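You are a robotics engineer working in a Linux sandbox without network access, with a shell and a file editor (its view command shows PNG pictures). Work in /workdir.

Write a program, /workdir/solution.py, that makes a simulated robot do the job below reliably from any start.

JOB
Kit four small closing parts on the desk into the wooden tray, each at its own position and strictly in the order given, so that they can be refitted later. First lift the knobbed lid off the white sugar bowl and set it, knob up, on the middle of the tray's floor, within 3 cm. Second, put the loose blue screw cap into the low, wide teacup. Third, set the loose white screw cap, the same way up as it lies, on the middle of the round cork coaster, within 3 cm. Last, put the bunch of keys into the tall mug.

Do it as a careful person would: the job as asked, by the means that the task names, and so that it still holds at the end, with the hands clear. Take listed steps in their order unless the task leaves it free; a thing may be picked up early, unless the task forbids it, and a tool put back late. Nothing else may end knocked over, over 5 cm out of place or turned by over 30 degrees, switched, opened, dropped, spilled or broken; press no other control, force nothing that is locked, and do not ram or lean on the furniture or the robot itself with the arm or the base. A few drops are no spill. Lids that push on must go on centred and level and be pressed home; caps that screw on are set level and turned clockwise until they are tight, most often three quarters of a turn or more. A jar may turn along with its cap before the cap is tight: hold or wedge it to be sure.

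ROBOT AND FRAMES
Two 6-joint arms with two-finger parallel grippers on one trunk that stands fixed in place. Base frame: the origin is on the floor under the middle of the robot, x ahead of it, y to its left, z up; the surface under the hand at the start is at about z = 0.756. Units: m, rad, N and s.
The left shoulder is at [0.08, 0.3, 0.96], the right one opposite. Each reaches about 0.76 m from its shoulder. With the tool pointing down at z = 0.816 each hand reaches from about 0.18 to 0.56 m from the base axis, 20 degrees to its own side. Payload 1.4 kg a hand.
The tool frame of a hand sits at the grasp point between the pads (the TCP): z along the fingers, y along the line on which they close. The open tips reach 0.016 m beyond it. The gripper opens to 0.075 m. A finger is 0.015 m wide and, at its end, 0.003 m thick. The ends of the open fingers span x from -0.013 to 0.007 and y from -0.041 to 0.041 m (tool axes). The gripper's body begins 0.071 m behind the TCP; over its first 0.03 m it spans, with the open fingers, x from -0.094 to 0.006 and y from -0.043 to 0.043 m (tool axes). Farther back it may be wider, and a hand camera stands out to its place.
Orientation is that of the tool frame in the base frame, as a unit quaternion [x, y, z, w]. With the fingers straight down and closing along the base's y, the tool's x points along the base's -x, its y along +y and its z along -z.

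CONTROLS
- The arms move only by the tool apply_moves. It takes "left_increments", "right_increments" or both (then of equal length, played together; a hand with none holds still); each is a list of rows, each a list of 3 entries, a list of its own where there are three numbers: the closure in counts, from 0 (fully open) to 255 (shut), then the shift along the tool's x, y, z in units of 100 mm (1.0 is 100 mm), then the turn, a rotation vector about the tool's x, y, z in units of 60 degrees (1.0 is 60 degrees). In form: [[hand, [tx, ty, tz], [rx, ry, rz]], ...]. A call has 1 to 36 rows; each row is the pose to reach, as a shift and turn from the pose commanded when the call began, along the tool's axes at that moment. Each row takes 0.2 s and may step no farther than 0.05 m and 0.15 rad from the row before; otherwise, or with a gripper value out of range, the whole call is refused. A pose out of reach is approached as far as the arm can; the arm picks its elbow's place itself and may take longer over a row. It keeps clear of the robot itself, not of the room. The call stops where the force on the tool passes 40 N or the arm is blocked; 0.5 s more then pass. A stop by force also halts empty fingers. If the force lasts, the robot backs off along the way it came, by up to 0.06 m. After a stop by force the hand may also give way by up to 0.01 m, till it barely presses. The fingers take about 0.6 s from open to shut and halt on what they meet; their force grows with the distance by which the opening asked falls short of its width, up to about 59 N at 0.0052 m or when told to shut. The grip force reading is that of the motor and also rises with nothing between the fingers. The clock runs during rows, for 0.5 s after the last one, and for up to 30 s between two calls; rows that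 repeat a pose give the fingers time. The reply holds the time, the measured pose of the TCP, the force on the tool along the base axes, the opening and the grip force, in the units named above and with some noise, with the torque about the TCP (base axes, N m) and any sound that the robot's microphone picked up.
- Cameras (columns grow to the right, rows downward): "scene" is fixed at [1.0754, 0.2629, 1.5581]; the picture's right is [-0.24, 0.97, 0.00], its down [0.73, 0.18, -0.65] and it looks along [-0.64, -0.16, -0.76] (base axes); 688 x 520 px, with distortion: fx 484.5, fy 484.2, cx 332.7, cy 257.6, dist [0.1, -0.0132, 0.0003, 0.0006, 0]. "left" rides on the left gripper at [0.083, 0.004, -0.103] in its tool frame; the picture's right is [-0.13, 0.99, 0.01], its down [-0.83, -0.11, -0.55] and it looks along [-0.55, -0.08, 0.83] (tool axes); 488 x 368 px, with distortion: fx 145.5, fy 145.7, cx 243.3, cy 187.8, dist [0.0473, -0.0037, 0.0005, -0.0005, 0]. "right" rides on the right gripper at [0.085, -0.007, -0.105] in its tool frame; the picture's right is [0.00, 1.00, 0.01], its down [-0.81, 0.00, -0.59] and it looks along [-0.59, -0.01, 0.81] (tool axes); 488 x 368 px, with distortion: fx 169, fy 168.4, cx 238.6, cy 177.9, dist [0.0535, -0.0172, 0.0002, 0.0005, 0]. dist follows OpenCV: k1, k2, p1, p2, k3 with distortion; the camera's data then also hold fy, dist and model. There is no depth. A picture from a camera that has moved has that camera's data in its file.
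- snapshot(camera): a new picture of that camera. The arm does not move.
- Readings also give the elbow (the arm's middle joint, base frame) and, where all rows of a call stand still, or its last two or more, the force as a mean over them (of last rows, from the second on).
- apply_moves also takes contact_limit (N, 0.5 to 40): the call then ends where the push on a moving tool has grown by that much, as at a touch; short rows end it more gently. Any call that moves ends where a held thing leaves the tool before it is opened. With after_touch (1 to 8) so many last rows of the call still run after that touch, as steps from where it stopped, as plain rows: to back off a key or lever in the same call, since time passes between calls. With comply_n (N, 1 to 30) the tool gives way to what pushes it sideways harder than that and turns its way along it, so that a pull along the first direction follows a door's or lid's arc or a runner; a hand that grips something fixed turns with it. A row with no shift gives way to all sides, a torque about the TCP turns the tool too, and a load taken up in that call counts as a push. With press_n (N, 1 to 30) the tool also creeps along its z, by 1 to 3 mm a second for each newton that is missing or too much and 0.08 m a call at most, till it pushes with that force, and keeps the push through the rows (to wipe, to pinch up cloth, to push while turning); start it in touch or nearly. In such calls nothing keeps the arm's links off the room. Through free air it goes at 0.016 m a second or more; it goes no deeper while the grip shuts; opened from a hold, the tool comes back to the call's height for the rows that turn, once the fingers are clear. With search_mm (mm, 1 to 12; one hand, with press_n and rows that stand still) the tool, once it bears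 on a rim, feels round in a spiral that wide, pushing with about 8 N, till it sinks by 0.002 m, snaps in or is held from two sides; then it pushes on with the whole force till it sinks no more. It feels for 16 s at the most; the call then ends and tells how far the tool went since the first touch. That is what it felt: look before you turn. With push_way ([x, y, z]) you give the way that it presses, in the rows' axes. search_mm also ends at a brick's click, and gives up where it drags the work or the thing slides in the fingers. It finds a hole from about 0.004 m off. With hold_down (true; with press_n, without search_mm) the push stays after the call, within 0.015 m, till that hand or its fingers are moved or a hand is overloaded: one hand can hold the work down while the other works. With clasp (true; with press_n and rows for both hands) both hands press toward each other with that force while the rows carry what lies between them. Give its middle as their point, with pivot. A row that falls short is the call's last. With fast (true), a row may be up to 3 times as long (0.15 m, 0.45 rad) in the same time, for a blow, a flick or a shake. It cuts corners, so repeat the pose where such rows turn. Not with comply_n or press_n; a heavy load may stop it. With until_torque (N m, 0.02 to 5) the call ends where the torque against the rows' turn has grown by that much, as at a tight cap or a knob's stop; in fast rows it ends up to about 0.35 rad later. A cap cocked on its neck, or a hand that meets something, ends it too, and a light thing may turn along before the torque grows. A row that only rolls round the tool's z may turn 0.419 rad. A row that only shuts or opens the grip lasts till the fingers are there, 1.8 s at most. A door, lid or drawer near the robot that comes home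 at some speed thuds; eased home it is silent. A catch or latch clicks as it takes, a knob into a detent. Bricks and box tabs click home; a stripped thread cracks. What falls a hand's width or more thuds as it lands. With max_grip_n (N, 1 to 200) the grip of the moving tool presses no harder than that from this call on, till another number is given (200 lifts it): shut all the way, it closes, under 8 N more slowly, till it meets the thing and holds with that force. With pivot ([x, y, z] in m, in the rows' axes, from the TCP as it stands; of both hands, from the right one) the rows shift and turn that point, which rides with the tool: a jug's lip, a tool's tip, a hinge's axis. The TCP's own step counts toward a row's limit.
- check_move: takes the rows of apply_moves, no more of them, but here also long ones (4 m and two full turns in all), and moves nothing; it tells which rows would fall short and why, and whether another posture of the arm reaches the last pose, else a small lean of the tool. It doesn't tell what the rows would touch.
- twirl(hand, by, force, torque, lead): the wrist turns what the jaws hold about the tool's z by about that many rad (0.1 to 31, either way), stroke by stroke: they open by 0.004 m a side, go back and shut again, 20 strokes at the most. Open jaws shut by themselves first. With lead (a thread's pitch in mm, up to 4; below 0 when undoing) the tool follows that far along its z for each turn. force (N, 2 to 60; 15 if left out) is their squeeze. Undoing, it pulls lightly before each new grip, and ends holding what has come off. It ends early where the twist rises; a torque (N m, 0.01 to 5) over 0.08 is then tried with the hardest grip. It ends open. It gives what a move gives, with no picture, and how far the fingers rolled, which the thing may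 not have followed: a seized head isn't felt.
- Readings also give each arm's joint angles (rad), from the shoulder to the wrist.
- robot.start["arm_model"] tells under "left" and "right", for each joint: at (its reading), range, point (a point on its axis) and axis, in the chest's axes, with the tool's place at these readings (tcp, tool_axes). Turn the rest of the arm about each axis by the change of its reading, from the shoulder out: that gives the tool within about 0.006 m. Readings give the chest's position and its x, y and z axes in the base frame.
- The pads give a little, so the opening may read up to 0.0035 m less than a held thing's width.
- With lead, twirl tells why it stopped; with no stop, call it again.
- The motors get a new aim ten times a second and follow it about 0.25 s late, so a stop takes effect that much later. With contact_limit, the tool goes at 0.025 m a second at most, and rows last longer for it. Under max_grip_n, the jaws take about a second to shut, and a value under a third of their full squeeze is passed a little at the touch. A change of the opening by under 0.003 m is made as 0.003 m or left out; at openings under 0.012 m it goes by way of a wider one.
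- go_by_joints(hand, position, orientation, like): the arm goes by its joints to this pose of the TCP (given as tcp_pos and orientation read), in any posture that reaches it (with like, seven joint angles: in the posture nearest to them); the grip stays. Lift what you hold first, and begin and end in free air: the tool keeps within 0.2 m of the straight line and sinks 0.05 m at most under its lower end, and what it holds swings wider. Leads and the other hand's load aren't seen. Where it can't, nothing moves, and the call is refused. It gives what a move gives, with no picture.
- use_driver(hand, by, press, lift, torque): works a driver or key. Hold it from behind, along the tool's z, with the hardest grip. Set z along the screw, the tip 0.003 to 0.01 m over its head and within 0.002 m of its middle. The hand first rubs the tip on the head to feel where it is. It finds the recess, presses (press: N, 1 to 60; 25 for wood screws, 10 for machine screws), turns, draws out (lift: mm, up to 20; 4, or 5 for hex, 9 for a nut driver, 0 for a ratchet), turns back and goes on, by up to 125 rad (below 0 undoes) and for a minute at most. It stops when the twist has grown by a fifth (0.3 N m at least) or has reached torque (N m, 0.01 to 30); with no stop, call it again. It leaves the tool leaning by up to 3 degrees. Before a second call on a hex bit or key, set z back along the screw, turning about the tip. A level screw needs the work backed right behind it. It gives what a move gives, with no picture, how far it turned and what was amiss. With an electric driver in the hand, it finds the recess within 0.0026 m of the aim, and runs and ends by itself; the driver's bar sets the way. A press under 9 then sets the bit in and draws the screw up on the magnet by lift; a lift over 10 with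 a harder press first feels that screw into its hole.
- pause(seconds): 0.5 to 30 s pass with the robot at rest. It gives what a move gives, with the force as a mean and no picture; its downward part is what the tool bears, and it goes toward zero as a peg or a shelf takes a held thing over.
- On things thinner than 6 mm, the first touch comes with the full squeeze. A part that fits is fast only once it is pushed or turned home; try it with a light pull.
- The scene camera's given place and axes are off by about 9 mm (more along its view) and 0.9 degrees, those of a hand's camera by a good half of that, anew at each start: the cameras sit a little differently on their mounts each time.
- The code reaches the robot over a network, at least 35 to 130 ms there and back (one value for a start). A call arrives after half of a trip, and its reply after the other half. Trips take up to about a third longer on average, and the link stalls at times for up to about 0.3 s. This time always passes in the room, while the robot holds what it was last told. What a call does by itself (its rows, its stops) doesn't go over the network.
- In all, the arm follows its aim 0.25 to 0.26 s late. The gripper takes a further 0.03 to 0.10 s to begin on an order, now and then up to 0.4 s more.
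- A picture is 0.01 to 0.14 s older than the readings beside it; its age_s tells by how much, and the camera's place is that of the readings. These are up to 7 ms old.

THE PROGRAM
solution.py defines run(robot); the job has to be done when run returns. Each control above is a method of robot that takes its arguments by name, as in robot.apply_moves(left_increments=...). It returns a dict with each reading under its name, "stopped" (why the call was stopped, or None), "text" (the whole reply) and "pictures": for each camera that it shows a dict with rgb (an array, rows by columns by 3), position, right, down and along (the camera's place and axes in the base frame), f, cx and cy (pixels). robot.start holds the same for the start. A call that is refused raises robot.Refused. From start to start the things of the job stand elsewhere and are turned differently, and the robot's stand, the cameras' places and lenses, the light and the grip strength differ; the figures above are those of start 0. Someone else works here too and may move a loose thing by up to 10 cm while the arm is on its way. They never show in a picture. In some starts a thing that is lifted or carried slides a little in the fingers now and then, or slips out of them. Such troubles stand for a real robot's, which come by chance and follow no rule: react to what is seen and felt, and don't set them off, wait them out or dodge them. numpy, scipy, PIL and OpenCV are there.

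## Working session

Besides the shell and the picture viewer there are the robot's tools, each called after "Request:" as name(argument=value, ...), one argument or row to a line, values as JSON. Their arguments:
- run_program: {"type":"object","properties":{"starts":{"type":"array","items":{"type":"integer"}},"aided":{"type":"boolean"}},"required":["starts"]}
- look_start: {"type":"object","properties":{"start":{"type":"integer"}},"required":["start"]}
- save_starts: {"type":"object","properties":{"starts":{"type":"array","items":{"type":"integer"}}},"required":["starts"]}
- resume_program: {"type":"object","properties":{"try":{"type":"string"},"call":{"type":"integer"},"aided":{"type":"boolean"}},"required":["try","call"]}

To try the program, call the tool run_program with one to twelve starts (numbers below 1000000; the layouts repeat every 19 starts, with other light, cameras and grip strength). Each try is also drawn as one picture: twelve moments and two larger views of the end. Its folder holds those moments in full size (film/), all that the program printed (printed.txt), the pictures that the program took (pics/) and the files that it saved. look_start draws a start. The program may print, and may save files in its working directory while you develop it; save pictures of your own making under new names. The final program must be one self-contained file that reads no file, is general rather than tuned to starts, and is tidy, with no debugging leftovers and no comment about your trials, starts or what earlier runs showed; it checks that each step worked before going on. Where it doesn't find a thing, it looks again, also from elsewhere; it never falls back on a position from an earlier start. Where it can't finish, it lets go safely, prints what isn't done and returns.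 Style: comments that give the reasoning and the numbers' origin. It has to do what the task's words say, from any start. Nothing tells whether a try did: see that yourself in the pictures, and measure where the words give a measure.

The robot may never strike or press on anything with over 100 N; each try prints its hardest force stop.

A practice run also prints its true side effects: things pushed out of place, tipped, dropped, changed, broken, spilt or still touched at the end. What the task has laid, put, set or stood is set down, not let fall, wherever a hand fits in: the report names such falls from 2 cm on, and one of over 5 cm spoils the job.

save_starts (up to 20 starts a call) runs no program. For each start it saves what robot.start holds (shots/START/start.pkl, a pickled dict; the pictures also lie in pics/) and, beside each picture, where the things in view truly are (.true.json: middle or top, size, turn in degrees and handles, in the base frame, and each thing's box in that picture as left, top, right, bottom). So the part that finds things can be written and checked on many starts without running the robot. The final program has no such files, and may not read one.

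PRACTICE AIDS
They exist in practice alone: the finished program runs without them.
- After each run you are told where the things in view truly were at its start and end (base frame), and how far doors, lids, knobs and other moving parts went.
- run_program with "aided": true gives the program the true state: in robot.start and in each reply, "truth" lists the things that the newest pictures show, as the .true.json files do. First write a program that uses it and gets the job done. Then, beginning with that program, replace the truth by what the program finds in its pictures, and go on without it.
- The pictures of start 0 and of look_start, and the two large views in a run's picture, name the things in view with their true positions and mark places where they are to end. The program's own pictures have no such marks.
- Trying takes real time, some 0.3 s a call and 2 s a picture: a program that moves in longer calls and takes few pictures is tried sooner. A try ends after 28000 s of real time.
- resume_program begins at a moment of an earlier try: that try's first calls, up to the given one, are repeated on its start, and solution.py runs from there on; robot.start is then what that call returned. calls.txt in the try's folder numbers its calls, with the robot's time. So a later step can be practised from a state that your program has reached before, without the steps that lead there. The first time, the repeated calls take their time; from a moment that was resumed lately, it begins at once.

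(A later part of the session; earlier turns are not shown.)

```bash
cd /workdir; cat src/p2_shapes.py
```

```text
# ---------------------------------------------------------------------------------- the things
#
# Sizes are measured on the things; the filter scales each thing by the few percent that it
# differs. A thing's frame lies in the middle of its foot. An outline is a list of point sets on
# the edges that show from a given eye, each with the directions to its darker side: faces that
# look up are brighter than upright ones, and china is brighter than wood.

TRAY_HALF = np.array([0.23, 0.155])
TRAY_WALL, TRAY_FLOOR, TRAY_SIDE, TRAY_END = 0.0104, 0.0088, 0.0445, 0.062
TRAY_END_SLOPE = (0.0786, 0.1444)   # between these offsets an end wall drops to the sides' height
LID_SEAT, KNOB_HEIGHT, KNOB_WIDTH = 0.058, 0.032, 0.015
CAP_RADIUS, CAP_HEIGHT = 0.016, 0.014
COASTER_RADIUS, COASTER_HEIGHT = 0.05, 0.006
CUP_FLOOR = 0.007


def edge(points, tangent, dark, eye, rounding=0.0):
    across = unit(np.cross(tangent, points - eye))
    across *= np.sign((across * dark).sum(-1, keepdims=True))
    return points + rounding * across, across


def straight_edge(a, b, dark, eye, count):
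    a, b = np.asarray(a, float), np.asarray(b, float)
    return edge(a + np.outer((np.arange(count) + 0.5) / count, b - a), b - a, dark, eye)


def round_edge(radius, height, eye, count, rounding=0.0, dark_outside=True):
    outward = circle(1, 0, count)
    return edge(circle(radius, height, count), np.cross(Z, outward),
                outward if dark_outside else -outward, eye, rounding)


def flanks(radius, height, flare, eye):
    """Where the eye's rays graze a turned surface; flare is its radius' growth with height."""
    cosine = (radius + flare * (eye[2] - height)) / max(norm(eye[:2]), 1e-6)
    grazed = abs(cosine) < 1
    angle = np.arctan2(eye[1], eye[0]) + np.outer([1, -1], np.arccos(cosine[grazed])).ravel()
    radius, height, flare = (np.tile(v[grazed], 2) for v in (radius, height, flare))
    outward = np.c_[np.cos(angle), np.sin(angle)]
    return np.c_[outward * radius[:, None], height], unit(np.c_[outward, -flare])


def belly(radius, height, half_axes, angles, eye):
    """Flanks of a profile that is an arc of an ellipse, widest at that radius and height."""
    a, b = half_axes
    return flanks(radius - a + a * np.cos(angles), height + b * np.sin(angles),
                  -a / b * np.tan(angles), eye)


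def tray_outline(eye):
    (length, width), (inner_length, inner_width) = TRAY_HALF, TRAY_HALF - TRAY_WALL
    near, far = TRAY_END_SLOPE
    crest = [(-far, TRAY_SIDE), (-near, TRAY_END), (near, TRAY_END), (far, TRAY_SIDE)]

    def side(y, z, reach, dark):
        return [straight_edge([-reach, y, z], [reach, y, z], dark * Y, eye, 36)]

    def end(x, dark):
        return [straight_edge([x, *a], [x, *b], dark * X, eye, count)
                for a, b, count in zip(crest, crest[1:], (6, 14, 6))]

    edges = []
    for s in (-1, 1):
        edges += side(s * width, TRAY_SIDE, length, s) + end(s * length, s)
        if s * eye[1] < inner_width - 0.03:   # this wall's inner face shows
            edges += side(s * inner_width, TRAY_SIDE, inner_length, -s)
            edges += side(s * inner_width, TRAY_FLOOR, inner_length, s)
        if s * eye[0] < inner_length - 0.03:
            edges += end(s * inner_length, -s)
            edges.append(straight_edge([s * inner_length, -inner_width, TRAY_FLOOR],
                                       [s * inner_length, inner_width, TRAY_FLOOR], s * X, eye, 20))
    return edges


def cup_rim(name, eye):
    return [round_edge(*SHAPES[name].rim, eye, 36, 0.0019),
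            round_edge(*SHAPES[name].rim, eye, 24, 0.0019, dark_outside=False)]


def teacup_outline(eye):
    return cup_rim("teacup", eye) + [
        belly(0.0429, 0.0533, (0.0342, 0.051), np.linspace(-0.8, 0, 8), eye)]


def mug_outline(eye):
    return cup_rim("mug", eye) + [
        flanks(np.linspace(0.0383, 0.0396, 12), np.linspace(0.015, 0.088, 12), np.zeros(12), eye)]


def bowl_outline(eye):
    return [belly(0.0442, 0.0356, (0.0264, 0.0314), np.linspace(-0.7, 0.6, 12), eye)]


def lid_outline(eye):
    return [round_edge(*SHAPES["lid"].rim, eye, 40, 0.0005)]


def cap_outline(eye):
    return [round_edge(CAP_RADIUS, CAP_HEIGHT, eye, 28)]


def finger_outline(gap, eye):
    edges = []
    for sign in (-1, 1):
        outer, inner = ((line + gap / 2 * Y) * [1, sign, 1]
                        for line in (FINGER_OUTER_EDGE, FINGER_INNER_EDGE))
        edges += [straight_edge(a, b, -sign * Y, eye, count)
                  for a, b, count in zip(outer, outer[1:], (9, 2, 9))]
        edges += [straight_edge(a, b, sign * Y, eye, 6) for a, b in zip(inner, inner[1:])]
        edges.append(straight_edge(outer[0] - sign * 0.0012 * Y, outer[0] - sign * 0.0003 * Y,
                                   -Z, eye, 4))
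    return edges


# rim: radius and height of the circle by which the thing is searched for.
# top: its height (second list) over the distance from its middle (first list), seen from above.
Shape = namedtuple("Shape", "outline rim top")
CAP = Shape(cap_outline, (CAP_RADIUS, CAP_HEIGHT), ([0, 0.0165], [CAP_HEIGHT] * 2))
SHAPES = {
    "tray": Shape(tray_outline, None, None),
    "mug": Shape(mug_outline, (0.0379, 0.0952),
                 ([0.030, 0.034, 0.035, 0.040], [CUP_FLOOR, 0.015, 0.096, 0.096])),
    "teacup": Shape(teacup_outline, (0.042, 0.0622),
                    ([0.019, 0.029, 0.036, 0.0385, 0.039, 0.044],
                     [CUP_FLOOR, 0.018, 0.034, 0.053, 0.063, 0.063])),
    "bowl": Shape(bowl_outline, None, ([0.039, 0.045], [0.065, 0.045])),
    "lid": Shape(lid_outline, (0.0383, 0.010),
                 ([0.008, 0.009, 0.02, 0.039], [0.037, 0.021, 0.018, 0.010])),
    "blue cap": CAP,
    "white cap": CAP,
    "coaster": Shape(None, None, ([0, COASTER_RADIUS], [COASTER_HEIGHT] * 2)),
    "keys": Shape(None, None, ([0, 0.034], [0.007] * 2)),
}

# The keys lie fanned on their ring: x runs from the ring to the brass blade's tip (mm).
KEY_BLADES = {"steel": [[(5, 15.5), (24, 28)], [(5, -16.5), (24, -27)]],
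              "brass": [[(10, 0.3), (31.5, 0.5)]]}
KEY_HEADS = {"blue": [(-19, -13), (-4, -24), (3, -12), (-13, -12), (-16, -5)],
             "steel": [(-12, -11), (7, -11), (7, 4), (-9, -5)],
             "dark": [(-19, 11), (-3, 21), (7, 6), (-9, -5)]}
KEY_RING = ((-21, -1.5), 12.5)
KEY_HULL = np.array([(-34, -1.5), (-30, 8), (-4, 21), (23, 32), (29, 27), (36, 0.5), (29, -27),
                     (23, -31.5), (-4, -24), (-30, -11)]) / 1000
# How each material differs from wood: in blue over red, in green over red, and in brightness.
KEY_LOOKS = {"steel": (0.4, 0.8, 1.0), "brass": (-0.1, 0.5, 1.0),
             "blue": (1.2, 1.3, 0.5), "dark": (0.35, 0.8, 0.1)}


def thing_pose(belief, name):
    """A thing's frame, scaled to its size, from its x, y, height over the desk, yaw and size."""
    x, y, rise, yaw, size = belief[name]
    return pose(size * about(Z, yaw), [x, y, belief["desk"][0] + rise])


def tray_coordinates(belief, places):
    """Places (x, y) along and across the tray, from its middle."""
    x, y, _, yaw, size = belief["tray"]
    return (np.asarray(places)[..., :2] - [x, y]) @ about(Z, yaw)[:2, :2] / size


def beyond_tray(belief, places):
    """How far places lie outside the tray's outline; below 0 inside it."""
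    return (abs(tray_coordinates(belief, places)) - TRAY_HALF).max(-1)


def floor_rise(belief, places):
    """The height over the desk of the surface at these places: desk, tray floor or coaster."""
    rise = TRAY_FLOOR * (beyond_tray(belief, places) < 0)
    if "coaster" in belief.found:
        on_cork = norm(np.asarray(places)[..., :2] - belief["coaster"][:2], axis=-1) < COASTER_RADIUS
        rise = rise + COASTER_HEIGHT * on_cork
    return rise


class Grid:
    """A square of cells on the desk; columns run along x and rows along y."""

    def __init__(self, middle, half_width, cell):
        count = round(half_width / cell)
        steps = np.arange(-count, count + 1) * cell
        self.cell = cell
        self.places = np.dstack(np.meshgrid(middle[0] + steps, middle[1] + steps))

    def cells(self, places):
        return (places[..., :2] - self.places[0, 0]) / self.cell

    def around(self, middle, radius):
        low, high = (np.maximum(self.cells(middle[:2] + r), 0).astype(int) for r in (-radius, radius))
        return np.s_[low[1]:high[1] + 2, low[0]:high[0] + 2]

    def at_height(self, height):
        return np.dstack([self.places, np.broadcast_to(height, self.places.shape[:2])])


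class Relief:
    """A height map of the desk and the things found on it, for sight lines and clearance."""

    def __init__(self, belief, without=(), cell=0.002):
        self.desk = belief["desk"][0]
        self.grid = Grid((0.5, 0), 0.62, cell)   # all that the hands can reach
        self.height = np.full(self.grid.places.shape[:2], self.desk, np.float32)
        self.owner = np.full(self.height.shape, -1, np.float32)
        self.padded = {}
        for number, name in enumerate(SHAPES):
            if name in belief.found and name not in without:
                patch, top = self._top(belief, name)
                top = np.where(top > 0, self.desk + belief[name][2] + belief[name][4] * top, 0)
                self.owner[patch][top > self.height[patch]] = number
                self.height[patch] = np.maximum(self.height[patch], top)

    def _top(self, belief, name):
        if name == "tray":
            patch = self.grid.around(belief[name], 0.3)
            along, across = np.moveaxis(abs(tray_coordinates(belief, self.grid.places[patch])), -1, 0)
            top = np.where(across > TRAY_HALF[1] - TRAY_WALL, TRAY_SIDE, TRAY_FLOOR)
            top = np.where(along > TRAY_HALF[0] - TRAY_WALL,
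                           np.interp(across, TRAY_END_SLOPE, [TRAY_END, TRAY_SIDE]), top)
            return patch, top * (along < TRAY_HALF[0]) * (across < TRAY_HALF[1])
        patch = self.grid.around(belief[name], 0.06)
        radius = norm(self.grid.places[patch] - belief[name][:2], axis=-1) / belief[name][4]
        return patch, np.interp(radius, *SHAPES[name].top, right=0)

    def hides(self, points, eye, name=None):
        """Which points (a 2-D array of them) the eye can't see.

        The map knows no overhangs, so a round thing isn't counted as hiding its own outline.
        """
        height = self.height
        if name not in (None, "tray"):
            height = np.where(self.owner == list(SHAPES).index(name), np.float32(0), height)
        rays = unit(eye - points).astype(np.float32)
        cells, level = self.grid.cells(points).astype(np.float32), points[..., 2] + 0.001
        hidden = np.zeros(points.shape[:2], bool)
        for step in np.arange(0.005, 0.25, 0.005, dtype=np.float32):
            under = sample(height, cells + rays[..., :2] * (step / self.grid.cell), cv2.INTER_NEAREST)
            hidden |= under > level + step * rays[..., 2]
        return hidden

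    def headroom(self, points, margin):
        """How far each set of points (rows of a 2-D array) can sink with that room at its sides."""
        if margin not in self.padded:
            self.padded[margin] = cv2.dilate(self.height, disc(round(margin / self.grid.cell)))
        under = sample(self.padded[margin], self.grid.cells(points), cv2.INTER_NEAREST)
        return (points[..., 2] - under).min(-1)
```

```bash
cd /workdir; cat src/p3_seeing.py
```

```text
# -------------------------------------------------------------------------------------- seeing

EDGE_BIAS_PX = 0.2   # blur makes the bright side of an edge look this much wider
HAND_PLAY = [0.003] * 3 + [0.001] * 3   # what the arm's error model leaves, anew at each pose


class Belief:
    """Named blocks of numbers with one joint Gaussian uncertainty."""

    def __init__(self):
        self.mean, self.cov, self.slots = np.zeros(0), np.zeros((0, 0)), {}
        self.found = set()
        self.reset("desk", [0.758], [0.012])   # given: about 0.756, and 1 cm more or less
        self.reset("scene", np.zeros(6), [0.012] * 3 + [0.009] * 3)
        for side in SIDES:
            # The readings' few degrees of error sit mostly in the three wrist joints. Then come a
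            # turn and a shift of the whole arm, and what is left of the camera's seat.
            self.reset(side + " joints", np.zeros(6), np.radians([0.5, 0.5, 0.5, 2.2, 2.2, 2.2]))
            self.reset(side + " arm", np.zeros(6), [0.006] * 3 + [0.006] * 3)
            self.reset(side + " seat", np.zeros(6), [0.005] * 3 + [0.0004] * 3)
            self.reset(side + " play", np.zeros(6), HAND_PLAY)

    def __getitem__(self, name):
        return self.mean[self.slots[name]]

    def reset(self, name, value, spread):
        if name not in self.slots:
            self.slots[name] = len(self.mean) + np.arange(len(value))
            self.mean, self.cov = np.pad(self.mean, (0, len(value))), np.pad(self.cov, (0, len(value)))
        slots = self.slots[name]
        self.mean[slots] = value
        self.cov[slots, :] = self.cov[:, slots] = 0
        self.loosen(name, spread)

    def loosen(self, name, spread):
        self.cov[self.slots[name], self.slots[name]] += np.square(spread)

    def place(self, name, place, rise, yaw=0.0, size=1.0):
        """Start a thing afresh; its place is loose enough for the next fit to settle it."""
        self.reset(name, [*place[:2], rise, yaw, size], [0.03, 0.03, 0.0002 + 0.02 * rise, 0.03, 0.025])
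        self.found.add(name)

    def with_mean(self, mean):
        other = copy.copy(self)
        other.mean = mean
        return other

    def true_tool(self, side, read):
        """Where the tool truly is when it reads as that pose."""
        joints = solve_arm(side, read)[0]
        bent = tool_pose(side, joints + sag(joints) + self[side + " joints"])
        error = difference(bent, tool_pose(side, joints))
        return nudged(read, error + self[side + " arm"] + self[side + " play"])


def gradient(image, blur=0.7):
    image = cv2.GaussianBlur(image.astype(np.float32), (0, 0), blur)
    return np.dstack([cv2.Sobel(image, -1, 1, 0), cv2.Sobel(image, -1, 0, 1)]) / 8


class View:
    """One picture with its lens. A hand's picture also has its side, read tool pose and mount."""

    def __init__(self, picture):
        self.rgb = np.ascontiguousarray(picture["rgb"], np.uint8)
        axes = np.array([picture["right"], picture["down"], picture["along"]], float).T
        self.given = pose(rotation(rotation_vector(axes)), picture["position"])
        self.focal = np.array([picture["f"], picture.get("fy", picture["f"])])
        self.centre = np.array([picture["cx"], picture["cy"]])
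        self.distortion = picture.get("dist", np.zeros(5))
        self.side = self.tool = self.mount = None
        self.covered = np.zeros(self.rgb.shape[:2], np.uint8)   # by the robot itself
        # Wood stands out from the desk in green; china and both caps from either in blue.
        self.gradients = [gradient(self.rgb[..., 1]), gradient(self.rgb[..., 2])]

    def blocks(self):
        """The blocks of the belief on which this camera's pose depends."""
        if self.side is None:
            return ["scene"]
        return [f"{self.side} {part}" for part in ("joints", "arm", "seat", "play")]

    def camera(self, belief):
        if self.side is None:
            return nudged(self.given, belief["scene"])
        seat = nudged(np.eye(4), belief[self.side + " seat"])
        return belief.true_tool(self.side, self.tool) @ seat @ self.mount

    def project(self, camera, points):
        local = (points - camera[:3, 3]) @ camera[:3, :3]
        x, y = np.moveaxis(local[..., :2] / np.maximum(local[..., 2:], 0.002), -1, 0)
        k1, k2, p1, p2, k3 = self.distortion
        r2 = np.minimum(x * x + y * y, 4)   # the lens model holds only as far as the picture goes
        radial = 1 + r2 * (k1 + r2 * (k2 + r2 * k3))
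        skew = np.clip(2 * (p1 * y + p2 * x), -0.01, 0.01)
        return np.stack([x * (radial + skew) + p2 * r2,
                         y * (radial + skew) + p1 * r2], -1) * self.focal + self.centre

    def shows(self, pixels):
        """Which pixels (a 2-D array of them) lie in the picture and not behind the robot."""
        inside = ((pixels > 2) & (pixels < np.array(self.rgb.shape[1::-1]) - 3)).all(-1)
        return inside & (sample(self.covered, pixels, cv2.INTER_NEAREST) == 0)

    def cover(self, camera, corners):
        points = fill(corners, 0.05)
        points = points[unit(points - camera[:3, 3]) @ camera[:3, 2] > 0.15]
        if len(points) > 2:
            hull = cv2.convexHull(self.project(camera, points).astype(np.int32))
            cv2.fillConvexPoly(self.covered, hull, 1)
            cv2.polylines(self.covered, [hull], True, 1, 7)

    def edge_normals(self, camera, points, dark):
        """Pixels of outline points, and the picture's directions across to their darker sides."""
        pixels = self.project(camera, points)
        along = np.cross(dark, unit(points - camera[:3, 3]))
        along = unit(self.project(camera, points + 1e-4 * along) - pixels)
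        return pixels, np.c_[-along[:, 1], along[:, 0]]

    def from_above(self, belief, points, relief=None):
        """The picture's colours at a grid of points, and which of them it really shows."""
        camera = self.camera(belief)
        pixels = self.project(camera, points)
        shown = self.shows(pixels)
        if relief is not None:
            shown &= ~relief.hides(points, camera[:3, 3])
        return sample(self.rgb, pixels), shown


def nearest_edges(slopes, pixels, normals, reach):
    """Along each normal: the offset (px) of the likeliest fall in brightness, and its weight."""
    steps = np.arange(-int(5 * reach + 2), int(5 * reach + 2) + 1) * 0.5
    fall = -(sample(slopes, pixels[:, None] + normals[:, None] * steps[:, None])
             * normals[:, None]).sum(-1)
    fall = cv2.GaussianBlur(fall, (5, 1), 1.0)
    before, here, after = fall[:, :-2], fall[:, 1:-1], fall[:, 2:]
    peaks = here * ((here > before) & (here >= after) & (here > 2))   # grain stays under 2 a pixel
    best = np.arange(len(pixels)), (peaks * np.exp(-0.5 * (steps[1:-1] / reach) ** 2)).argmax(1)
    between = 0.25 * (before - after)[best] / np.minimum((before - 2 * here + after)[best], -1e-6)
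    return steps[1:-1][best[1]] + np.clip(between, -0.5, 0.5), np.clip(peaks[best] / 10, 0, 1)


def robust_step(jacobian, offsets, weights, reach, information, strayed):
    """A Gauss-Newton step with Cauchy weights, under a prior from which the fit has strayed."""
    step = np.zeros(len(strayed))
    for _ in range(4):
        weight = weights / (1 + ((offsets - jacobian @ step) / (0.4 * reach)) ** 2)
        total = information + jacobian.T @ (jacobian * weight[:, None])
        step = np.linalg.solve(total, jacobian.T @ (weight * offsets) - information @ strayed)
    return step, total


class Outlines:
    """The outline points of some things that a view should show, and their fit to its edges."""

    def __init__(self, belief, view, names, relief):
        self.view, self.names = view, list(names)
        eye = view.camera(belief)[:3, 3]
        points, dark, self.totals = [], [], []
        for name in self.names:
            frame = thing_pose(belief, name)
            edges = SHAPES[name].outline(apply(inv(frame), eye))
            own, across = (np.vstack(part) for part in zip(*edges))
            free = ~relief.hides(apply(frame, own)[None], eye, name)[0] if len(own) else []
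            points.append(own[free])
            dark.append(across[free])
            self.totals.append(len(own))
        self.owner = np.repeat(np.arange(len(points)), [len(p) for p in points])
        self.channel = np.array([name != "tray" for name in self.names], int)[self.owner]
        self.points, self.dark = points, dark

    def _placed(self, belief):
        frames = [thing_pose(belief, name) for name in self.names]
        return (np.vstack([apply(f, p) for f, p in zip(frames, self.points)]),
                np.vstack([d @ f[:3, :3].T for f, d in zip(frames, self.dark)]))

    def match(self, belief, reach):
        """Normals, offsets to the edges found and their weights, and which points are in view."""
        pixels, normals = self.view.edge_normals(self.view.camera(belief), *self._placed(belief))
        offsets, weights, shown = np.zeros((3, len(pixels)))
        for channel in np.unique(self.channel):
            use = self.channel == channel
            shown[use] = self.view.shows(pixels[None, use])[0]
            offsets[use], weights[use] = nearest_edges(self.view.gradients[channel], pixels[use],
                                                       normals[use], reach)
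        return normals, offsets - EDGE_BIAS_PX, weights * shown, shown > 0

    def support(self, belief):
        """For each thing: points on an edge, points in view, and points in all."""
        _, offsets, weights, shown = self.match(belief, 1.5)
        hits = np.minimum(2 * weights, 1) * np.exp(-(offsets / 1.2) ** 2)
        return {name: (hits[self.owner == k].sum(), shown[self.owner == k].sum(), self.totals[k])
                for k, name in enumerate(self.names)}

    def jacobian(self, belief, blocks):
        """How the points' pixels move with each number in these blocks of the belief."""
        camera, points = self.view.camera(belief), self._placed(belief)[0]
        pixels = self.view.project(camera, points)
        result = np.zeros(pixels.shape + belief.mean.shape)
        for name in blocks:
            for slot in belief.slots[name]:
                other = belief.with_mean(belief.mean + 1e-6 * (np.arange(len(belief.mean)) == slot))
                moved = (self.view.project(camera, self._placed(other)[0]) if name in (*SHAPES, "desk")
                         else self.view.project(self.view.camera(other), points))
                result[..., slot] = (moved - pixels) / 1e-6
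        return result

    def fit(self, prior, mean, reaches, blocks=None):
        """The prior belief updated by the edges near the outlines, starting the search at mean.

        With blocks, only those are fitted and all else is taken as it stands.
        """
        free = np.concatenate([prior.slots[name] for name in blocks or prior.slots])
        information = inv(prior.cov[np.ix_(free, free)])
        belief = copy.deepcopy(prior.with_mean(mean))
        moves = self.jacobian(belief, blocks or self.names + self.view.blocks() + ["desk"])[..., free]
        for reach in reaches:
            normals, offsets, weights, _ = self.match(belief, reach)
            step, total = robust_step(np.einsum("na,nad->nd", normals, moves), offsets, weights,
                                      reach, information, (belief.mean - prior.mean)[free])
            belief.mean[free] += step
        if blocks is None:
            belief.cov = inv(total)
            belief.cov = (belief.cov + belief.cov.T) / 2
        return belief

    def guesses(self, belief):
        """Means from which to start a fit: the belief's own and, if that may be many pixels off,
        the best of a random search along the six ways in which the picture is least certain."""
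        pixels, normals = self.view.edge_normals(self.view.camera(belief), *self._placed(belief))
        use = self.view.shows(pixels[None])[0]
        root = np.linalg.cholesky(belief.cov)
        moves = self.jacobian(belief, self.names + self.view.blocks() + ["desk"])[use] @ root
        if use.sum() < 20 or np.sqrt((moves ** 2).sum((1, 2)).mean()) < 3:
            return [belief.mean]
        ways = np.linalg.svd(moves.reshape(-1, len(root)), full_matrices=False)[2][:6]
        moves = (moves @ ways.T).reshape(-1, 6).astype(np.float32)
        sector = np.round(np.arctan2(normals[use, 1], normals[use, 0]) * 6 / np.pi) % 12
        group = (12 * self.channel[use] + sector).astype(int)
        random = np.random.default_rng(0)
        best = np.zeros((1, 6))
        for spread, slack, keep in ((1.2, 6, 60), (0.4, 3, 30), (0.15, 2, 10), (0.06, 1, 2)):
            draws = best[random.integers(len(best), size=4000)]
            draws = draws + spread * random.standard_normal(draws.shape)
            tried = pixels[use] + (draws @ moves.T).reshape(len(draws), -1, 2)
            score = -0.5 * (draws ** 2).sum(1)
            for g in np.unique(group):
                nearness = self._edge_map(g // 12, g % 12 * np.pi / 6, slack)
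                score += sample(nearness, tried[:, group == g], cv2.INTER_NEAREST).sum(1)
            best = draws[np.argsort(-score)[:keep]]
        return [belief.mean] + list(belief.mean + best @ ways @ root.T)

    def _edge_map(self, channel, angle, slack):
        """Near 1 within slack pixels of an edge that gets darker in that direction."""
        slopes = self.view.gradients[channel]
        fall = -(slopes @ np.array([np.cos(angle), np.sin(angle)], np.float32))
        aside = abs(slopes @ np.array([-np.sin(angle), np.cos(angle)], np.float32))
        strength = np.clip((fall - 1.5 * aside - 1.5) / 6, 0, 1) * (self.view.covered == 0)
        return cv2.GaussianBlur(cv2.dilate(strength, disc(slack)), (0, 0), 0.7 * slack)


def is_confirmed(hits, shown, total):
    return shown >= 0.4 * total and hits >= max(0.5 * shown, 5)


def register(belief, view):
    """The belief updated by a view and the things that it confirms; None if nothing fits."""
    names = [name for name in SHAPES if name in belief.found and SHAPES[name].outline]
    outlines = Outlines(belief, view, names, Relief(belief))
    if len(outlines.owner) < 20:
        return None
    fits = [outlines.fit(belief, mean, (4, 3, 2, 1.5)) for mean in outlines.guesses(belief)]
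    rough = max(fits, key=lambda fit: sum(hits for hits, _, _ in outlines.support(fit).values()))
    # A thing that is no longer where it was must not pull the fit toward stray edges.
    support = {name: count for name, count in outlines.support(rough).items()
               if count[0] > 0.35 * count[1]}
    if sum(hits for hits, _, _ in support.values()) < 20:
        return None
    outlines = Outlines(rough, view, support, Relief(rough))
    result = outlines.fit(belief, rough.mean, (1.5, 1.2))
    support = outlines.support(result)
    return result, {name for name, count in support.items() if name == "tray" or is_confirmed(*count)}


def fit_mount(views, mount):
    """A hand camera's true pose in tool axes, from the open fingers' outline; None if unclear.

    In the mean of several views the fingers stay sharp while the room behind them blurs.
    """
    view = views[0]
    grey = np.mean([v.rgb.mean(2) for v in views], 0)
    points, dark = (np.vstack(part) for part in zip(*finger_outline(FULL_GAP, mount[:3, 3])))
    spread = np.array([0.006] * 3 + [0.006] * 3)   # given: a good half of 0.9 degrees and 9 mm
    shifts = np.column_stack(combinations(*[np.arange(-14, 15) * 0.0015] * 3))
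    normals = view.edge_normals(mount, points, dark)[1]
    fall = -(sample(gradient(grey, 1.5), view.project(mount, points - shifts[:, None])) * normals).sum(-1)
    change = np.r_[0, 0, 0, shifts[np.clip(fall, -2, 5).sum(1).argmax()]]
    slopes = 2 * gradient(grey)   # the fingers are dim, and the mean has little grain
    for reach in (3, 2, 1.5, 1, 1):
        pixels, normals = view.edge_normals(nudged(mount, change), points, dark)
        offsets, weights = nearest_edges(slopes, pixels, normals, reach)
        moves = [(view.project(nudged(mount, change + 1e-6 * way), points) - pixels) / 1e-6
                 for way in np.eye(6)]
        change += robust_step((np.array(moves) * normals).sum(-1).T, offsets - EDGE_BIAS_PX,
                              4 * weights, reach, np.diag(spread ** -2.0), change)[0]
    on_edge = (weights > 0) & (abs(offsets - EDGE_BIAS_PX) < 0.8)
    return nudged(mount, change) if on_edge.mean() > 0.7 else None
```

```bash
cd /workdir; cat src/p4_finding.py; cat dev/e1.py; cat dev/vu.py
```

```text
# ------------------------------------------------------------------------------------- finding

SEARCH_MARGIN = 0.25   # parts lie within 0.1 of the tray, and may be moved or roll farther


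def peaks(score, count, apart):
    """Rows and columns of the highest scores, at least that many cells apart."""
    rows, columns = np.nonzero((score == cv2.dilate(score, disc(apart))) & (score > 0))
    order = np.argsort(-score[rows, columns])[:count]
    return list(zip(rows[order], columns[order]))


def smooth_over(values, shown, cells):
    """A local mean of the values that are shown."""
    weight = shown.astype(np.float32)
    if values.ndim == 3:
        weight = np.dstack([weight] * values.shape[2])
    return (cv2.GaussianBlur(values * weight, (0, 0), cells)
            / (cv2.GaussianBlur(weight, (0, 0), cells) + 1e-6))


def find_tray(belief, view):
    """Place and yaw of the tray-sized rectangle that best holds the yellowish cells, or None."""
    grid = Grid((0.6, 0), 0.65, 0.005)
    rgb, shown = view.from_above(belief, grid.at_height(belief["desk"][0] + 0.8 * TRAY_SIDE))
    red, green, blue = np.moveaxis(rgb.astype(np.float32), -1, 0)
    # The yellowness of the desk stays under 0.1, that of the tray's wood is over 0.2.
    wood = np.clip(((green - blue) / (green + blue + 20) - 0.15) / 0.05, -1, 1)
    wood = np.where((red > green) & (red > 50), wood, -1) * shown
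    places = Grid((0, 0), 0.32, grid.cell).places
    best = (0.3, None)
    for yaw in np.radians(np.arange(0, 180, 1.5)):
        beyond = (abs(places @ about(Z, yaw)[:2, :2]) - TRAY_HALF).max(-1)
        kernel = (np.where(abs(beyond) < 0.03, -np.sign(beyond), 0.2 * (beyond < 0))).astype(np.float32)
        score = cv2.filter2D(wood, -1, kernel / abs(kernel).sum(), borderType=cv2.BORDER_CONSTANT)
        if score.max() > best[0]:
            best = score.max(), (grid.places[np.unravel_index(score.argmax(), score.shape)], yaw)
    return best[1]


def has_colour(name, rgb):
    """Whether a colour suits the inside of that thing's rim, under any cast of the light."""
    red, green, blue = np.moveaxis(np.asarray(rgb, float), -1, 0)
    blueness = (blue - red) / (blue + red + 20)
    if name == "blue cap":
        return (blueness > 0.13) & (green > 1.15 * red)
    least = -0.35 if name in ("mug", "teacup") else -0.2   # a cup's inside mirrors the wood
    return (blueness > least) & (blueness < 0.13) & (green > 0.72 * red) & (green > 45)


def rim_candidates(belief, view, name, rise):
    """Places where a circle like the thing's rim is brighter inside than outside."""
    radius, height = SHAPES[name].rim
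    grid = Grid(belief["tray"], TRAY_HALF[0] + SEARCH_MARGIN, 0.002)
    rgb, shown = view.from_above(belief, grid.at_height(belief["desk"][0] + rise + height))
    slopes = gradient(rgb[..., 2], 1.0)
    slopes *= (shown / (norm(slopes, axis=-1) + 3))[..., None]
    places = Grid((0, 0), radius + 0.006, grid.cell).places
    ring = np.exp(-0.5 * ((norm(places, axis=-1) - radius - 0.001) / 0.0015) ** 2)
    kernel = (-unit(places) * (ring / ring.sum())[..., None]).astype(np.float32)
    score = sum(cv2.filter2D(slopes[..., k], -1, kernel[..., k]) for k in (0, 1))
    coloured = has_colour(name, rgb).astype(np.float32)
    score *= smooth_over(coloured, shown, 0.4 * radius / grid.cell) > 0.6
    score *= (score > 0.2) & (beyond_tray(belief, grid.places) < SEARCH_MARGIN)
    return [grid.places[cell] for cell in peaks(score, 5, 5)]


def is_taken(belief, view, name, others):
    """Whether the thing's rim, as the view sees it, is really the rim of one of the others."""
    eye = view.camera(belief)[:3, 3]
    ray = apply(thing_pose(belief, name), SHAPES[name].rim[1] * Z) - eye
    for other in others:
        if SHAPES[other].rim:
            middle = apply(thing_pose(belief, other), SHAPES[other].rim[1] * Z)
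            if norm(eye + ray * (middle[2] - eye[2]) / ray[2] - middle) < SHAPES[other].rim[0]:
                return True
    return False


def find_round(belief, view, name, confirmed):
    """The best fit of a round thing's whole outline: its quality and its numbers, or None."""
    relief = Relief(belief, without=set(SHAPES) - confirmed)
    starts = [(place, float(floor_rise(belief, place)))
              for place in rim_candidates(belief, view, name, TRAY_FLOOR / 2)]
    if name == "lid":
        starts += [(place, LID_SEAT) for place in rim_candidates(belief, view, name, LID_SEAT)
                   if beyond_tray(belief, place) > 0]
    fits = []
    for place, rise in starts:
        names = [name, "bowl"] if rise == LID_SEAT else [name]
        if name == "lid" and "bowl" not in (*names, *belief.found):
            continue   # until the bowl has been seen, the lid is looked for on it
        trial = copy.deepcopy(belief)
        for part in names:
            trial.place(part, trial[name] if part == "bowl" else place, rise * (part == name))
            outlines = Outlines(trial, view, [part], relief)
            trial = outlines.fit(trial, trial.mean, (4, 3, 2, 1.5) if part == name else (1.5,), [part])
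        support = Outlines(trial, view, names, relief).support(trial)
        hits, shown, _ = np.sum(list(support.values()), 0)
        if (is_confirmed(*support[name]) and hits > 0.6 * shown and abs(trial[name][4] - 1) < 0.1
                and not is_taken(trial, view, name, confirmed)):
            fits.append((hits / (shown + 10) - 2 * abs(trial[name][4] - 1), trial[name]))
    return max(fits, key=lambda fit: fit[0], default=None)


def floor_view(belief, view, grid, name):
    """The bare desk and tray floor from above, where the view shows them steeply enough."""
    bare = copy.copy(belief)
    bare.found = belief.found - {name}
    relief = Relief(bare)
    points = grid.at_height(relief.desk + floor_rise(bare, grid.places) + SHAPES[name].top[1][0] * 0.6)
    rgb, shown = view.from_above(belief, points, relief)
    shown &= sample(relief.height, relief.grid.cells(points)) < points[..., 2]
    shown &= unit(view.camera(belief)[:3, 3] - points)[..., 2] > 0.45
    shown &= beyond_tray(belief, grid.places) < SEARCH_MARGIN
    return rgb, cv2.erode(shown.astype(np.uint8), disc(round(0.004 / grid.cell))) > 0


def find_coaster(belief, view):
    """The coaster's place, or None. Cork has the tray's colour, but is speckled in all directions."""
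    grid = Grid(belief["tray"], 0.4, 0.002)
    rgb, shown = floor_view(belief, view, grid, "coaster")
    colour = np.log(rgb.astype(np.float32) + 10)
    gx, gy = np.moveaxis(gradient(colour[..., 1] + colour[..., 2], 0.5), -1, 0)
    xx, xy, yy = (smooth_over(product, shown, 1.5) for product in (gx * gx, gx * gy, gy * gy))
    speckle = 0.5 * np.log(np.maximum((xx + yy) / 2 - np.hypot((xx - yy) / 2, xy), 0) + 1e-5)
    warm = (colour[..., 1] - colour[..., 2] > 0.15) & (colour[..., 0] > colour[..., 1])
    radius = norm(Grid((0, 0), COASTER_RADIUS + 0.016, grid.cell).places, axis=-1)
    zones = [radius < COASTER_RADIUS, (radius >= COASTER_RADIUS) & (radius < COASTER_RADIUS + 0.016)]

    def mean(values, zone):
        return cv2.filter2D((values * shown).astype(np.float32), -1, (zone / zone.sum()).astype(np.float32))

    inner, outer = (mean(1, zone) + 1e-4 for zone in zones)
    score = mean(speckle, zones[0]) / inner - mean(speckle, zones[1]) / outer
    score *= (inner > 0.6) & (outer > 0.35) & (mean(warm, zones[0]) > 0.7 * inner)
    cell = np.unravel_index(score.argmax(), score.shape)
    note("coaster", score[cell], grid.places[cell])
    return grid.places[cell] if score[cell] > 0.6 else None


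def keys_template(cell, yaw, mirrored):
    """The keys' look from above in the three measures of KEY_LOOKS, and a round window."""
    per_mm, half = 2, 44
    image = np.zeros((2 * half * per_mm + 1,) * 2 + (3,), np.float32)

    def cells(points):
        return np.round((np.array(points) * [1, -1 if mirrored else 1] + half) * per_mm).astype(np.int32)

    cv2.circle(image, cells(KEY_RING[0]).tolist(), round(KEY_RING[1] * per_mm), KEY_LOOKS["steel"], 2)
    for look, blades in KEY_BLADES.items():
        cv2.polylines(image, cells(blades), False, KEY_LOOKS[look], 8 * per_mm)
    for look, corners in KEY_HEADS.items():
        cv2.fillPoly(image, [cells(corners)], KEY_LOOKS[look])
    places = Grid((0, 0), (half - 2) / 1000, cell).places
    image = sample(cv2.GaussianBlur(image, (0, 0), 600 * cell * per_mm),
                   (1000 * places @ about(Z, yaw)[:2, :2] + half) * per_mm)
    window = (norm(places, axis=-1) < (half - 2) / 1000).astype(np.float32)
    image = (image - image[window > 0].mean(0)) * window[..., None]
    return image / np.sqrt((image ** 2).sum((0, 1))), window


def match_keys(belief, view, grid, yaws, sides):
    """The best correlation of the keys' look with the view: score, place, yaw and mirroring."""
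    rgb, shown = floor_view(belief, view, grid, "keys")
    filled = np.where(shown[..., None], rgb, smooth_over(rgb, shown, 0.015 / grid.cell))
    ground = cv2.medianBlur(filled.astype(np.uint8), 2 * round(0.04 / grid.cell) + 1)
    red, green, blue = np.moveaxis(np.log((rgb + np.float32(12)) / (ground + np.float32(12))), -1, 0)
    looks = [np.clip(look, -limit, limit) * shown
             for look, limit in ((blue - red, 1.2), (green - red, 0.6), (green, 0.8))]
    window = keys_template(grid.cell, 0, False)[1]
    # The small constant keeps a blank patch of wood from correlating by its grain alone.
    scales = [np.sqrt(np.maximum(cv2.filter2D(look ** 2, -1, window)
                                 - cv2.filter2D(look, -1, window) ** 2 / window.sum(), 0)
                      + 0.03 ** 2 * window.sum()) for look in looks]
    on_tray = beyond_tray(belief, grid.places) < 0
    best = (-1,)
    for yaw, mirrored in itertools.product(yaws, sides):
        template = keys_template(grid.cell, yaw, mirrored)[0]
        cool, grey, bright = (cv2.filter2D(looks[k], -1, template[..., k]) / scales[k] for k in range(3))
        # Metal is brighter than the dark desk, but no brighter than the tray.
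        score = np.where(on_tray, (cool + grey) / 2, (cool + grey + bright) / 3)
        cell = np.unravel_index(score.argmax(), score.shape)
        if score[cell] > best[0]:
            best = score[cell], grid.places[cell], yaw, mirrored
    return best


def find_keys(belief, view):
    """The keys' place and yaw and whether they lie on their other face, or None."""
    grids = [Grid(belief["tray"], TRAY_HALF[0] + SEARCH_MARGIN, 0.002)]
    if "keys" in belief.found:
        grids.insert(0, Grid(belief["keys"], 0.08, 0.002))
    for grid in grids:
        _, place, yaw, _ = match_keys(belief, view, grid, np.radians(np.arange(0, 360, 12)), (False, True))
        score, *found = match_keys(belief, view, Grid(place, 0.07, 0.001),
                                   yaw + np.radians(np.arange(-12, 13, 2)), (False, True))
        note("keys", score, found)
        if score > 0.55:
            return found
    return None


class Sight:
    """All that the pictures have told so far."""

    def __init__(self):
        self.belief = Belief()
        self.keys_mirrored = False

    def take_in(self, view, wanted):
        """Update the belief by a view, search it for the wanted things that aren't where they
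        were, and return the names of the things that it shows."""
        if view.side:
            self.belief.reset(view.side + " play", np.zeros(6), HAND_PLAY)
        for name in self.belief.found:   # anything may have been nudged since the last picture
            self.belief.loosen(name, [0.0003, 0.0003, 0, 0.0005, 0])
        result = register(self.belief, view) if "tray" in self.belief.found else None
        if view.side is None and (result is None or "tray" not in result[1]):
            tray = find_tray(self.belief, view)
            if tray is not None:
                self.belief.place("tray", tray[0], 0, tray[1])
                result = register(self.belief, view)
        if result is None:
            return set()
        if self._search_round(view, *result, wanted):
            result = register(self.belief, view) or result
        self.belief, seen = result
        return seen | self._search_flat(view, wanted)

    def _search_round(self, view, fitted, confirmed, wanted):
        """Find the missing round things, the clearest first, since their rims look alike."""
        confirmed = set(confirmed)
        missing = [name for name in SHAPES if name in wanted and SHAPES[name].rim and name not in confirmed]
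        any_found = False
        while missing:
            fits = {name: fit for name in missing if (fit := find_round(fitted, view, name, confirmed))}
            note("round", fits)
            missing = sorted(fits, key=lambda name: -fits[name][0])
            if missing:
                name = missing.pop(0)
                numbers = fits[name][1]
                on_bowl = name == "lid" and numbers[2] > LID_SEAT / 2
                fitted.place(name, numbers, LID_SEAT if on_bowl else float(floor_rise(fitted, numbers)))
                if on_bowl:
                    fitted.place("bowl", numbers, 0)
                confirmed.add(name)
                self.belief, any_found = fitted, True
        return any_found

    def _search_flat(self, view, wanted):
        seen = set()
        if "coaster" in wanted and (place := find_coaster(self.belief, view)) is not None:
            self.belief.place("coaster", place, TRAY_FLOOR * (beyond_tray(self.belief, place) < 0))
            seen.add("coaster")
        if "keys" in wanted and (keys := find_keys(self.belief, view)) is not None:
            place, yaw, self.keys_mirrored = keys
            self.belief.place("keys", place, float(floor_rise(self.belief, place)), yaw)
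            seen.add("keys")
        return seen


import sys,pickle,json,time,numpy as np,sol
from sol import *
np.set_printoptions(precision=1,suppress=True,linewidth=200)
def truth(tr):
    o={};caps=[]
    for t in tr:
        k={'wooden tray':'tray','teacup':'teacup','mug':'mug','bottle cap':'cap','sugar bowl lid':'lid','sugar bowl':'bowl','coaster':'coaster','bunch of keys':'keys'}.get(t['name'])
        if k is None or t['centre'][2]>0.94: continue
        c=np.array(t['centre']);yaw=np.radians(t['yaw']);c[2]=t['foot_top_z'][0];c-=about(Z,yaw)[:,0]*dict(teacup=0.0118,mug=0.0181).get(k,0)
        o.setdefault(k,[]).append(np.r_[c,yaw,t.get('tilt',0)])
    return o
def errors(b,tr,align=True):
    T=truth(tr);t=T['tray'][0];e=b['tray'];dy=(t[3]-e[3]+np.pi/2)%np.pi-np.pi/2;o={}
    for n in sorted(b.found):
        k='cap' if 'cap' in n else n
        if k not in T or n=='tray': continue
        p=t[:2]+about(Z,dy)[:2,:2]@(b[n][:2]-e[:2]) if align else b[n][:2]
        o[n]=round(min(norm(p-q[:2]) for q in T[k])*1000,1)
        if n=='keys': o['kyaw']=round(np.degrees((b[n][3]+dy-T[k][0][3]+np.pi)%(2*np.pi)-np.pi))
    return {k:float(v) for k,v in o.items()}
if __name__=='__main__':
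  for i in map(int,sys.argv[1:]):
    d=pickle.load(open(f'/workdir/shots/{i}/start.pkl','rb'));tr=json.load(open(f'/workdir/shots/{i}/pics/000_scene.true.json'))['things']
    N=[];sol.note=lambda *a:N.append(a)
    t=time.time();s=Sight();seen=s.take_in(View(d['pictures']['scene']),set(SHAPES))
    r=[a[1] for a in N if a[0]=='round']
    print(i,f'{time.time()-t:.0f}s','miss',set(SHAPES)-seen,' '.join(f'{k[:4]} {v}' for k,v in errors(s.belief,tr).items()),'|',' '.join(f'{a[0][0]}{a[1]:.2f}' for a in N if a[0]!='round'),' '.join(f'{k[0]}{v[0]:.2f}' for k,v in r[0].items()) if r else '')
import cv2,numpy as np,pickle,glob
def load(n):
    return pickle.load(open(glob.glob(f'/workdir/runs/{n}/log.pkl')[0],'rb'))
def sheet(ims,name,cols=3,labels=None):
    h=max(i.shape[0] for i in ims);w=max(i.shape[1] for i in ims);rows=(len(ims)+cols-1)//cols
    S=np.zeros((rows*h,cols*w,3),np.uint8)
    for k,i in enumerate(ims):
        i=np.ascontiguousarray(i if i.ndim==3 else np.dstack([i]*3)).astype(np.uint8)
        if labels is not None: cv2.putText(i,str(labels[k]),(3,14),0,0.5,(255,255,0),1)
        S[k//cols*h:k//cols*h+i.shape[0],k%cols*w:k%cols*w+i.shape[1]]=i
    cv2.imwrite(f'/workdir/v/{name}.png',S[...,::-1])
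def zoom(im,c,r,s):
    M=np.array([[s,0,-s*(c[0]-r)],[0,s,-s*(c[1]-r)]],float)
    return cv2.warpAffine(im,M,(int(2*r*s),int(2*r*s)),flags=cv2.INTER_CUBIC)
def gamma(im,g=0.6): return (255*(im/255.)**g).astype(np.uint8)
```

```bash
cd /workdir; cat dev/base0.py; cat dev/collect2.py; cat dev/exp1.py | head -80
```

```text
import numpy as np, cv2, pickle
from scipy.spatial.transform import Rotation
def rot(v): return Rotation.from_rotvec(v).as_matrix()
def rotvec(R): return Rotation.from_matrix(R).as_rotvec()
def about(axis,a): return rot(np.multiply.outer(a,np.eye(3)[axis]))
def pose(R,p):
    R=np.asarray(R);p=np.asarray(p,float)
    T=np.zeros(np.broadcast_shapes(R.shape[:-2],p.shape[:-1])+(4,4));T[...,:3,:3]=R;T[...,:3,3]=p;T[...,3,3]=1;return T
def apply(T,P): return np.asarray(P)@T[:3,:3].T+T[:3,3]
inv=np.linalg.inv
L1,L2,L3=0.264,0.2523,0.074; BEND=0.2402; TOOL=np.array([0.0442,0,0.166])
def foot(side): return np.array([0.06,0.3 if side=='left' else -0.3,0.96])
def fk(side,q):
    q=np.asarray(q,float);q1,q2,q3,q4,q5,q6=np.moveaxis(q,-1,0)
    a3=q2+q3-BEND;a4=q2+q3+q4
    r=0.02+L1*np.sin(q2)+L2*np.sin(a3)+L3*np.sin(a4);h=L1*np.cos(q2)+L2*np.cos(a3)+L3*np.cos(a4)
    R=about(2,q1)@about(1,a4)@about(0,q5)@about(2,q6)
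    return pose(R,foot(side)+np.stack([r*np.cos(q1),r*np.sin(q1),h],-1)+R@TOOL)
def ik(side,T):
    R=T[...,:3,:3];W=T[...,:3,3]-R@TOOL-foot(side)
    q1=np.arctan2(W[...,1],W[...,0]);M=about(2,-q1)@R
    q5=-np.arcsin(np.clip(M[...,1,2],-1,1));a4=np.arctan2(M[...,0,2],M[...,2,2])%(2*np.pi);q6=np.arctan2(M[...,1,0],M[...,1,1])
    r=np.hypot(W[...,0],W[...,1])-0.02-L3*np.sin(a4);h=W[...,2]-L3*np.cos(a4);d=np.hypot(r,h)
    b=np.arccos(np.clip((d*d-L1*L1-L2*L2)/(2*L1*L2),-1,1))
    q2=np.arctan2(r,h)-np.arctan2(L2*np.sin(b),L1+L2*np.cos(b));q3=b+BEND;q4=a4-q2-q3
    q=np.stack([q1,q2,q3,q4,q5,q6],-1)
    ok=(d<L1+L2)&(abs(q4)<1.53)&(abs(q5)<1.5)&(abs(q6)<2.05)
    return q,ok
class Cam:
    def __init__(s,p):
        s.rgb=p['rgb'];s.T=pose(Rotation.from_matrix(np.array([p['right'],p['down'],p['along']]).T).as_matrix(),p['position'])
        s.f=np.array([p['f'],p.get('fy',p['f'])]);s.c=np.array([p['cx'],p['cy']]);s.dist=np.array(p.get('dist',np.zeros(5)),float)
    def pix(s,X):
        z=np.maximum(X[...,2],1e-3);x=X[...,0]/z;y=X[...,1]/z;r=np.minimum(x*x+y*y,5);k1,k2,p1,p2,k3=s.dist
        g=1+r*(k1+r*(k2+r*k3))
        return np.stack([x*g+2*p1*x*y+p2*(r+2*x*x),y*g+p1*(r+2*y*y)+2*p2*x*y],-1)*s.f+s.c
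    def project(s,P,T=None):
        T=s.T if T is None else T
        return s.pix((np.asarray(P)-T[:3,3])@T[:3,:3])
    def local_rays(s,uv):
        uv=np.asarray(uv,float);X=np.concatenate([(uv-s.c)/s.f,np.ones(uv.shape[:-1]+(1,))],-1)
        for _ in range(25): X[...,:2]+=0.8*(uv-s.pix(X))/s.f
        return X/np.linalg.norm(X,axis=-1,keepdims=True)
    def onto(s,uv,z,T=None):
        T=s.T if T is None else T
        d=s.local_rays(uv)@T[:3,:3].T
        return T[:3,3]+d*((z-T[2,3])/d[...,2])[...,None]
def read(r,side): return pose(Rotation.from_quat(r[side+'_orientation']).as_matrix(),r[side+'_tcp_pos'])
class Arm:
    def __init__(s,robot,side):
        s.robot=robot;s.side=side;s.r=robot.start;s.cmd=read(s.r,side);s.grip=0
    def rows(s,Ts,**kw):
        for i in range(0,len(Ts),36):
            part=Ts[i:i+36];D=[inv(s.cmd)@T for T in part]
            s.r=s.robot.apply_moves(**{s.side+'_increments':[[s.grip,(d[:3,3]*10).tolist(),(rotvec(d[:3,:3])/(np.pi/3)).tolist()] for d in D]},**kw)
            s.cmd=part[-1]
            if s.r['stopped']: s.cmd=read(s.r,s.side);break
        return s.r
    def joint(s,T,hold=1):
        a,_=ik(s.side,s.cmd);b,ok=ik(s.side,T);assert ok
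        for n in range(1,100):
            Ts=fk(s.side,a+(b-a)*np.linspace(0,1,n+1)[:,None]);D=inv(Ts[:-1])@Ts[1:]
            if np.linalg.norm(D[:,:3,3],axis=1).max()<0.04 and np.linalg.norm(rotvec(D[:,:3,:3]),axis=1).max()<0.13:break
        return s.rows(list(Ts[1:])+[T]*hold)
    def line(s,T,step=0.03,hold=0,**kw):
        v=rotvec(s.cmd[:3,:3].T@T[:3,:3]);d=T[:3,3]-s.cmd[:3,3]
        n=int(max(np.linalg.norm(v)/0.13,np.linalg.norm(d)/step))+1
        return s.rows([pose(s.cmd[:3,:3]@rot(v*k/n),s.cmd[:3,3]+d*k/n) for k in range(1,n+1)]+[T]*hold,**kw)
    def shift(s,d,**kw): return s.line(pose(s.cmd[:3,:3],s.cmd[:3,3]+d),**kw)
    def set_grip(s,g,**kw):
        s.grip=g;return s.rows([s.cmd],**kw)
def aim(side,p,tilt,roll=0,swing=0):
    f=foot(side);return pose(about(2,np.arctan2(p[1]-f[1],p[0]-f[0]))@about(1,np.pi-np.radians(tilt))@about(0,np.radians(swing))@about(2,np.radians(roll)),p)
from base0 import *
def run(robot):
    A={s:Arm(robot,s) for s in('left','right')};log=[];tr=[robot.start['truth']]
    g=lambda n:[t for t in tr[0] if t['name']==n and t['centre'][2]<0.9]
    tray=g('wooden tray')[0];z0=tray['foot_top_z'][0];c=tray['centre']
    rng=np.random.default_rng(int(robot.start['pictures']['scene']['f']*10))
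    def snap(a,cams,tag=''):
        pics={}
        for c in cams: r=robot.snapshot(camera=c);pics[c]=r['pictures'][c];tr[0]=r['truth']
        log.append(dict(side=a.side,tag=tag,r={k:v for k,v in a.r.items() if k not in('pictures','truth')},cmd=a.cmd,pics=pics,truth=r['truth']))
    home=lambda s:aim(s,[0.28,foot(s)[1],1.0],15)
    for s,a in A.items(): a.shift([0,0,0.1]);a.joint(home(s))
    snap(a,[s,'scene'],'home')
    for s,a in A.items():
        a.joint(aim(s,[0.42,foot(s)[1]*0.4,z0+0.25],60))
        for g_ in(255,100,0): a.set_grip(g_);snap(a,[s],'grip')
        k=0
        while k<5:
            p=np.array([c[0]-0.08,c[1],z0+0.2])+rng.uniform(-1,1,3)*[0.15,0.13,0.04]
            T=aim(s,p,rng.uniform(0,50),rng.uniform(-100,100),rng.uniform(-15,15))
            if not ik(s,T)[1] or apply(T,[0.085,0,-0.105])[2]<z0+0.17: continue
            a.joint(T);k+=1;snap(a,[s]+(['scene'] if k==1 else []),'rand')
        for n,i in(('bunch of keys',0),('bottle cap',0),('bottle cap',1),('sugar bowl lid',0)):
            if len(g(n))<=i: continue
            p=g(n)[i]['centre']
            if (p[1]>0.02)!=(s=='left'): continue
            for tilt in (range(35,60,5) if 'lid' in n else range(0,60,5)):
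                lo=aim(s,[p[0],p[1],z0+(0.135 if 'lid' in n else 0.085)],tilt);hi=aim(s,[p[0],p[1],z0+0.18],tilt+10)
                if ik(s,lo)[1] and ik(s,hi)[1]: break
            a.joint(hi);a.line(lo,hold=1);snap(a,[s,'scene'],n);a.line(hi)
        a.joint(home(s))
    snap(a,[s,'scene'],'home')
    pickle.dump(dict(start=robot.start,log=log),open('log.pkl','wb'))
from base0 import *
def run(robot):
    F=open('log.txt','w')
    tr=robot.start['truth'];g=lambda n:[t for t in tr if t['name']==n and t['centre'][2]<0.9]
    tray=g('wooden tray')[0];z0=tray['foot_top_z'][0]
    s='left';a=Arm(robot,s);log=[]
    def note(tag):
        r=a.r;k=[t for t in r['truth'] if 'keys' in t['name']]
        print(tag,r['time_s'],'cmd',a.cmd[:3,3].round(4),'at',r[s+'_tcp_pos'],'F',r[s+'_contact_force'],'gap',r[s+'_finger_gap'],r['stopped'],[(t['centre'],t['yaw'],t['tilt'],t['foot_top_z']) for t in k],[(k,v) for k,v in r.items() if 'sound' in k or 'heard' in k],file=F,flush=True)
    def snap(tag):
        pics={c:robot.snapshot(camera=c)['pictures'][c] for c in(s,'scene')}
        log.append(dict(side=a.side,tag=tag,r=a.r,cmd=a.cmd,pics=pics));note(tag)
    def settle(T):
        for i in range(2): a.shift(T[:3,3]-read(a.r,s)[:3,3])
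    a.shift([0,0,0.06]);a.grip=40
    for it in range(2):
        tr=a.r['truth']
        k=g('bunch of keys')[0];yaw=np.radians(k['yaw']);u=np.array([np.cos(yaw),np.sin(yaw),0])
        p=np.array(k['centre'])-0.003*u;p[2]=z0+0.05
        T=pose(about(2,yaw)@about(1,np.pi),p)
        a.joint(pose(T[:3,:3],p+[0,0,0.08]))
    a.line(T);settle(T);snap('over')
    a.shift([0,0,-0.022]);note('near')
    a.shift([0,0,-0.016]);snap('down')
    a.set_grip(255);snap('shut')
    a.shift([0,0,0.03],step=0.01);snap('lift')
    a.shift([0,0,0.13])
    m=g('mug')[0];yaw=np.radians(m['yaw']);c=np.array(m['centre'])-0.019*np.array([np.cos(yaw),np.sin(yaw),0]);c[2]=m['foot_top_z'][1]+0.09
    T=aim(s,c,65,0);a.joint(T);settle(T);snap('mug')
    a.shift([0,0,-0.05]);snap('low')
    a.set_grip(60);snap('open');print(a.r['text'][-300:],file=F)
    a.shift([0,0,0.06]);a.joint(aim(s,[0.3,0.3,1.0],15));snap('end')
    pickle.dump(dict(start=robot.start,log=log),open('log.pkl','wb'))
```

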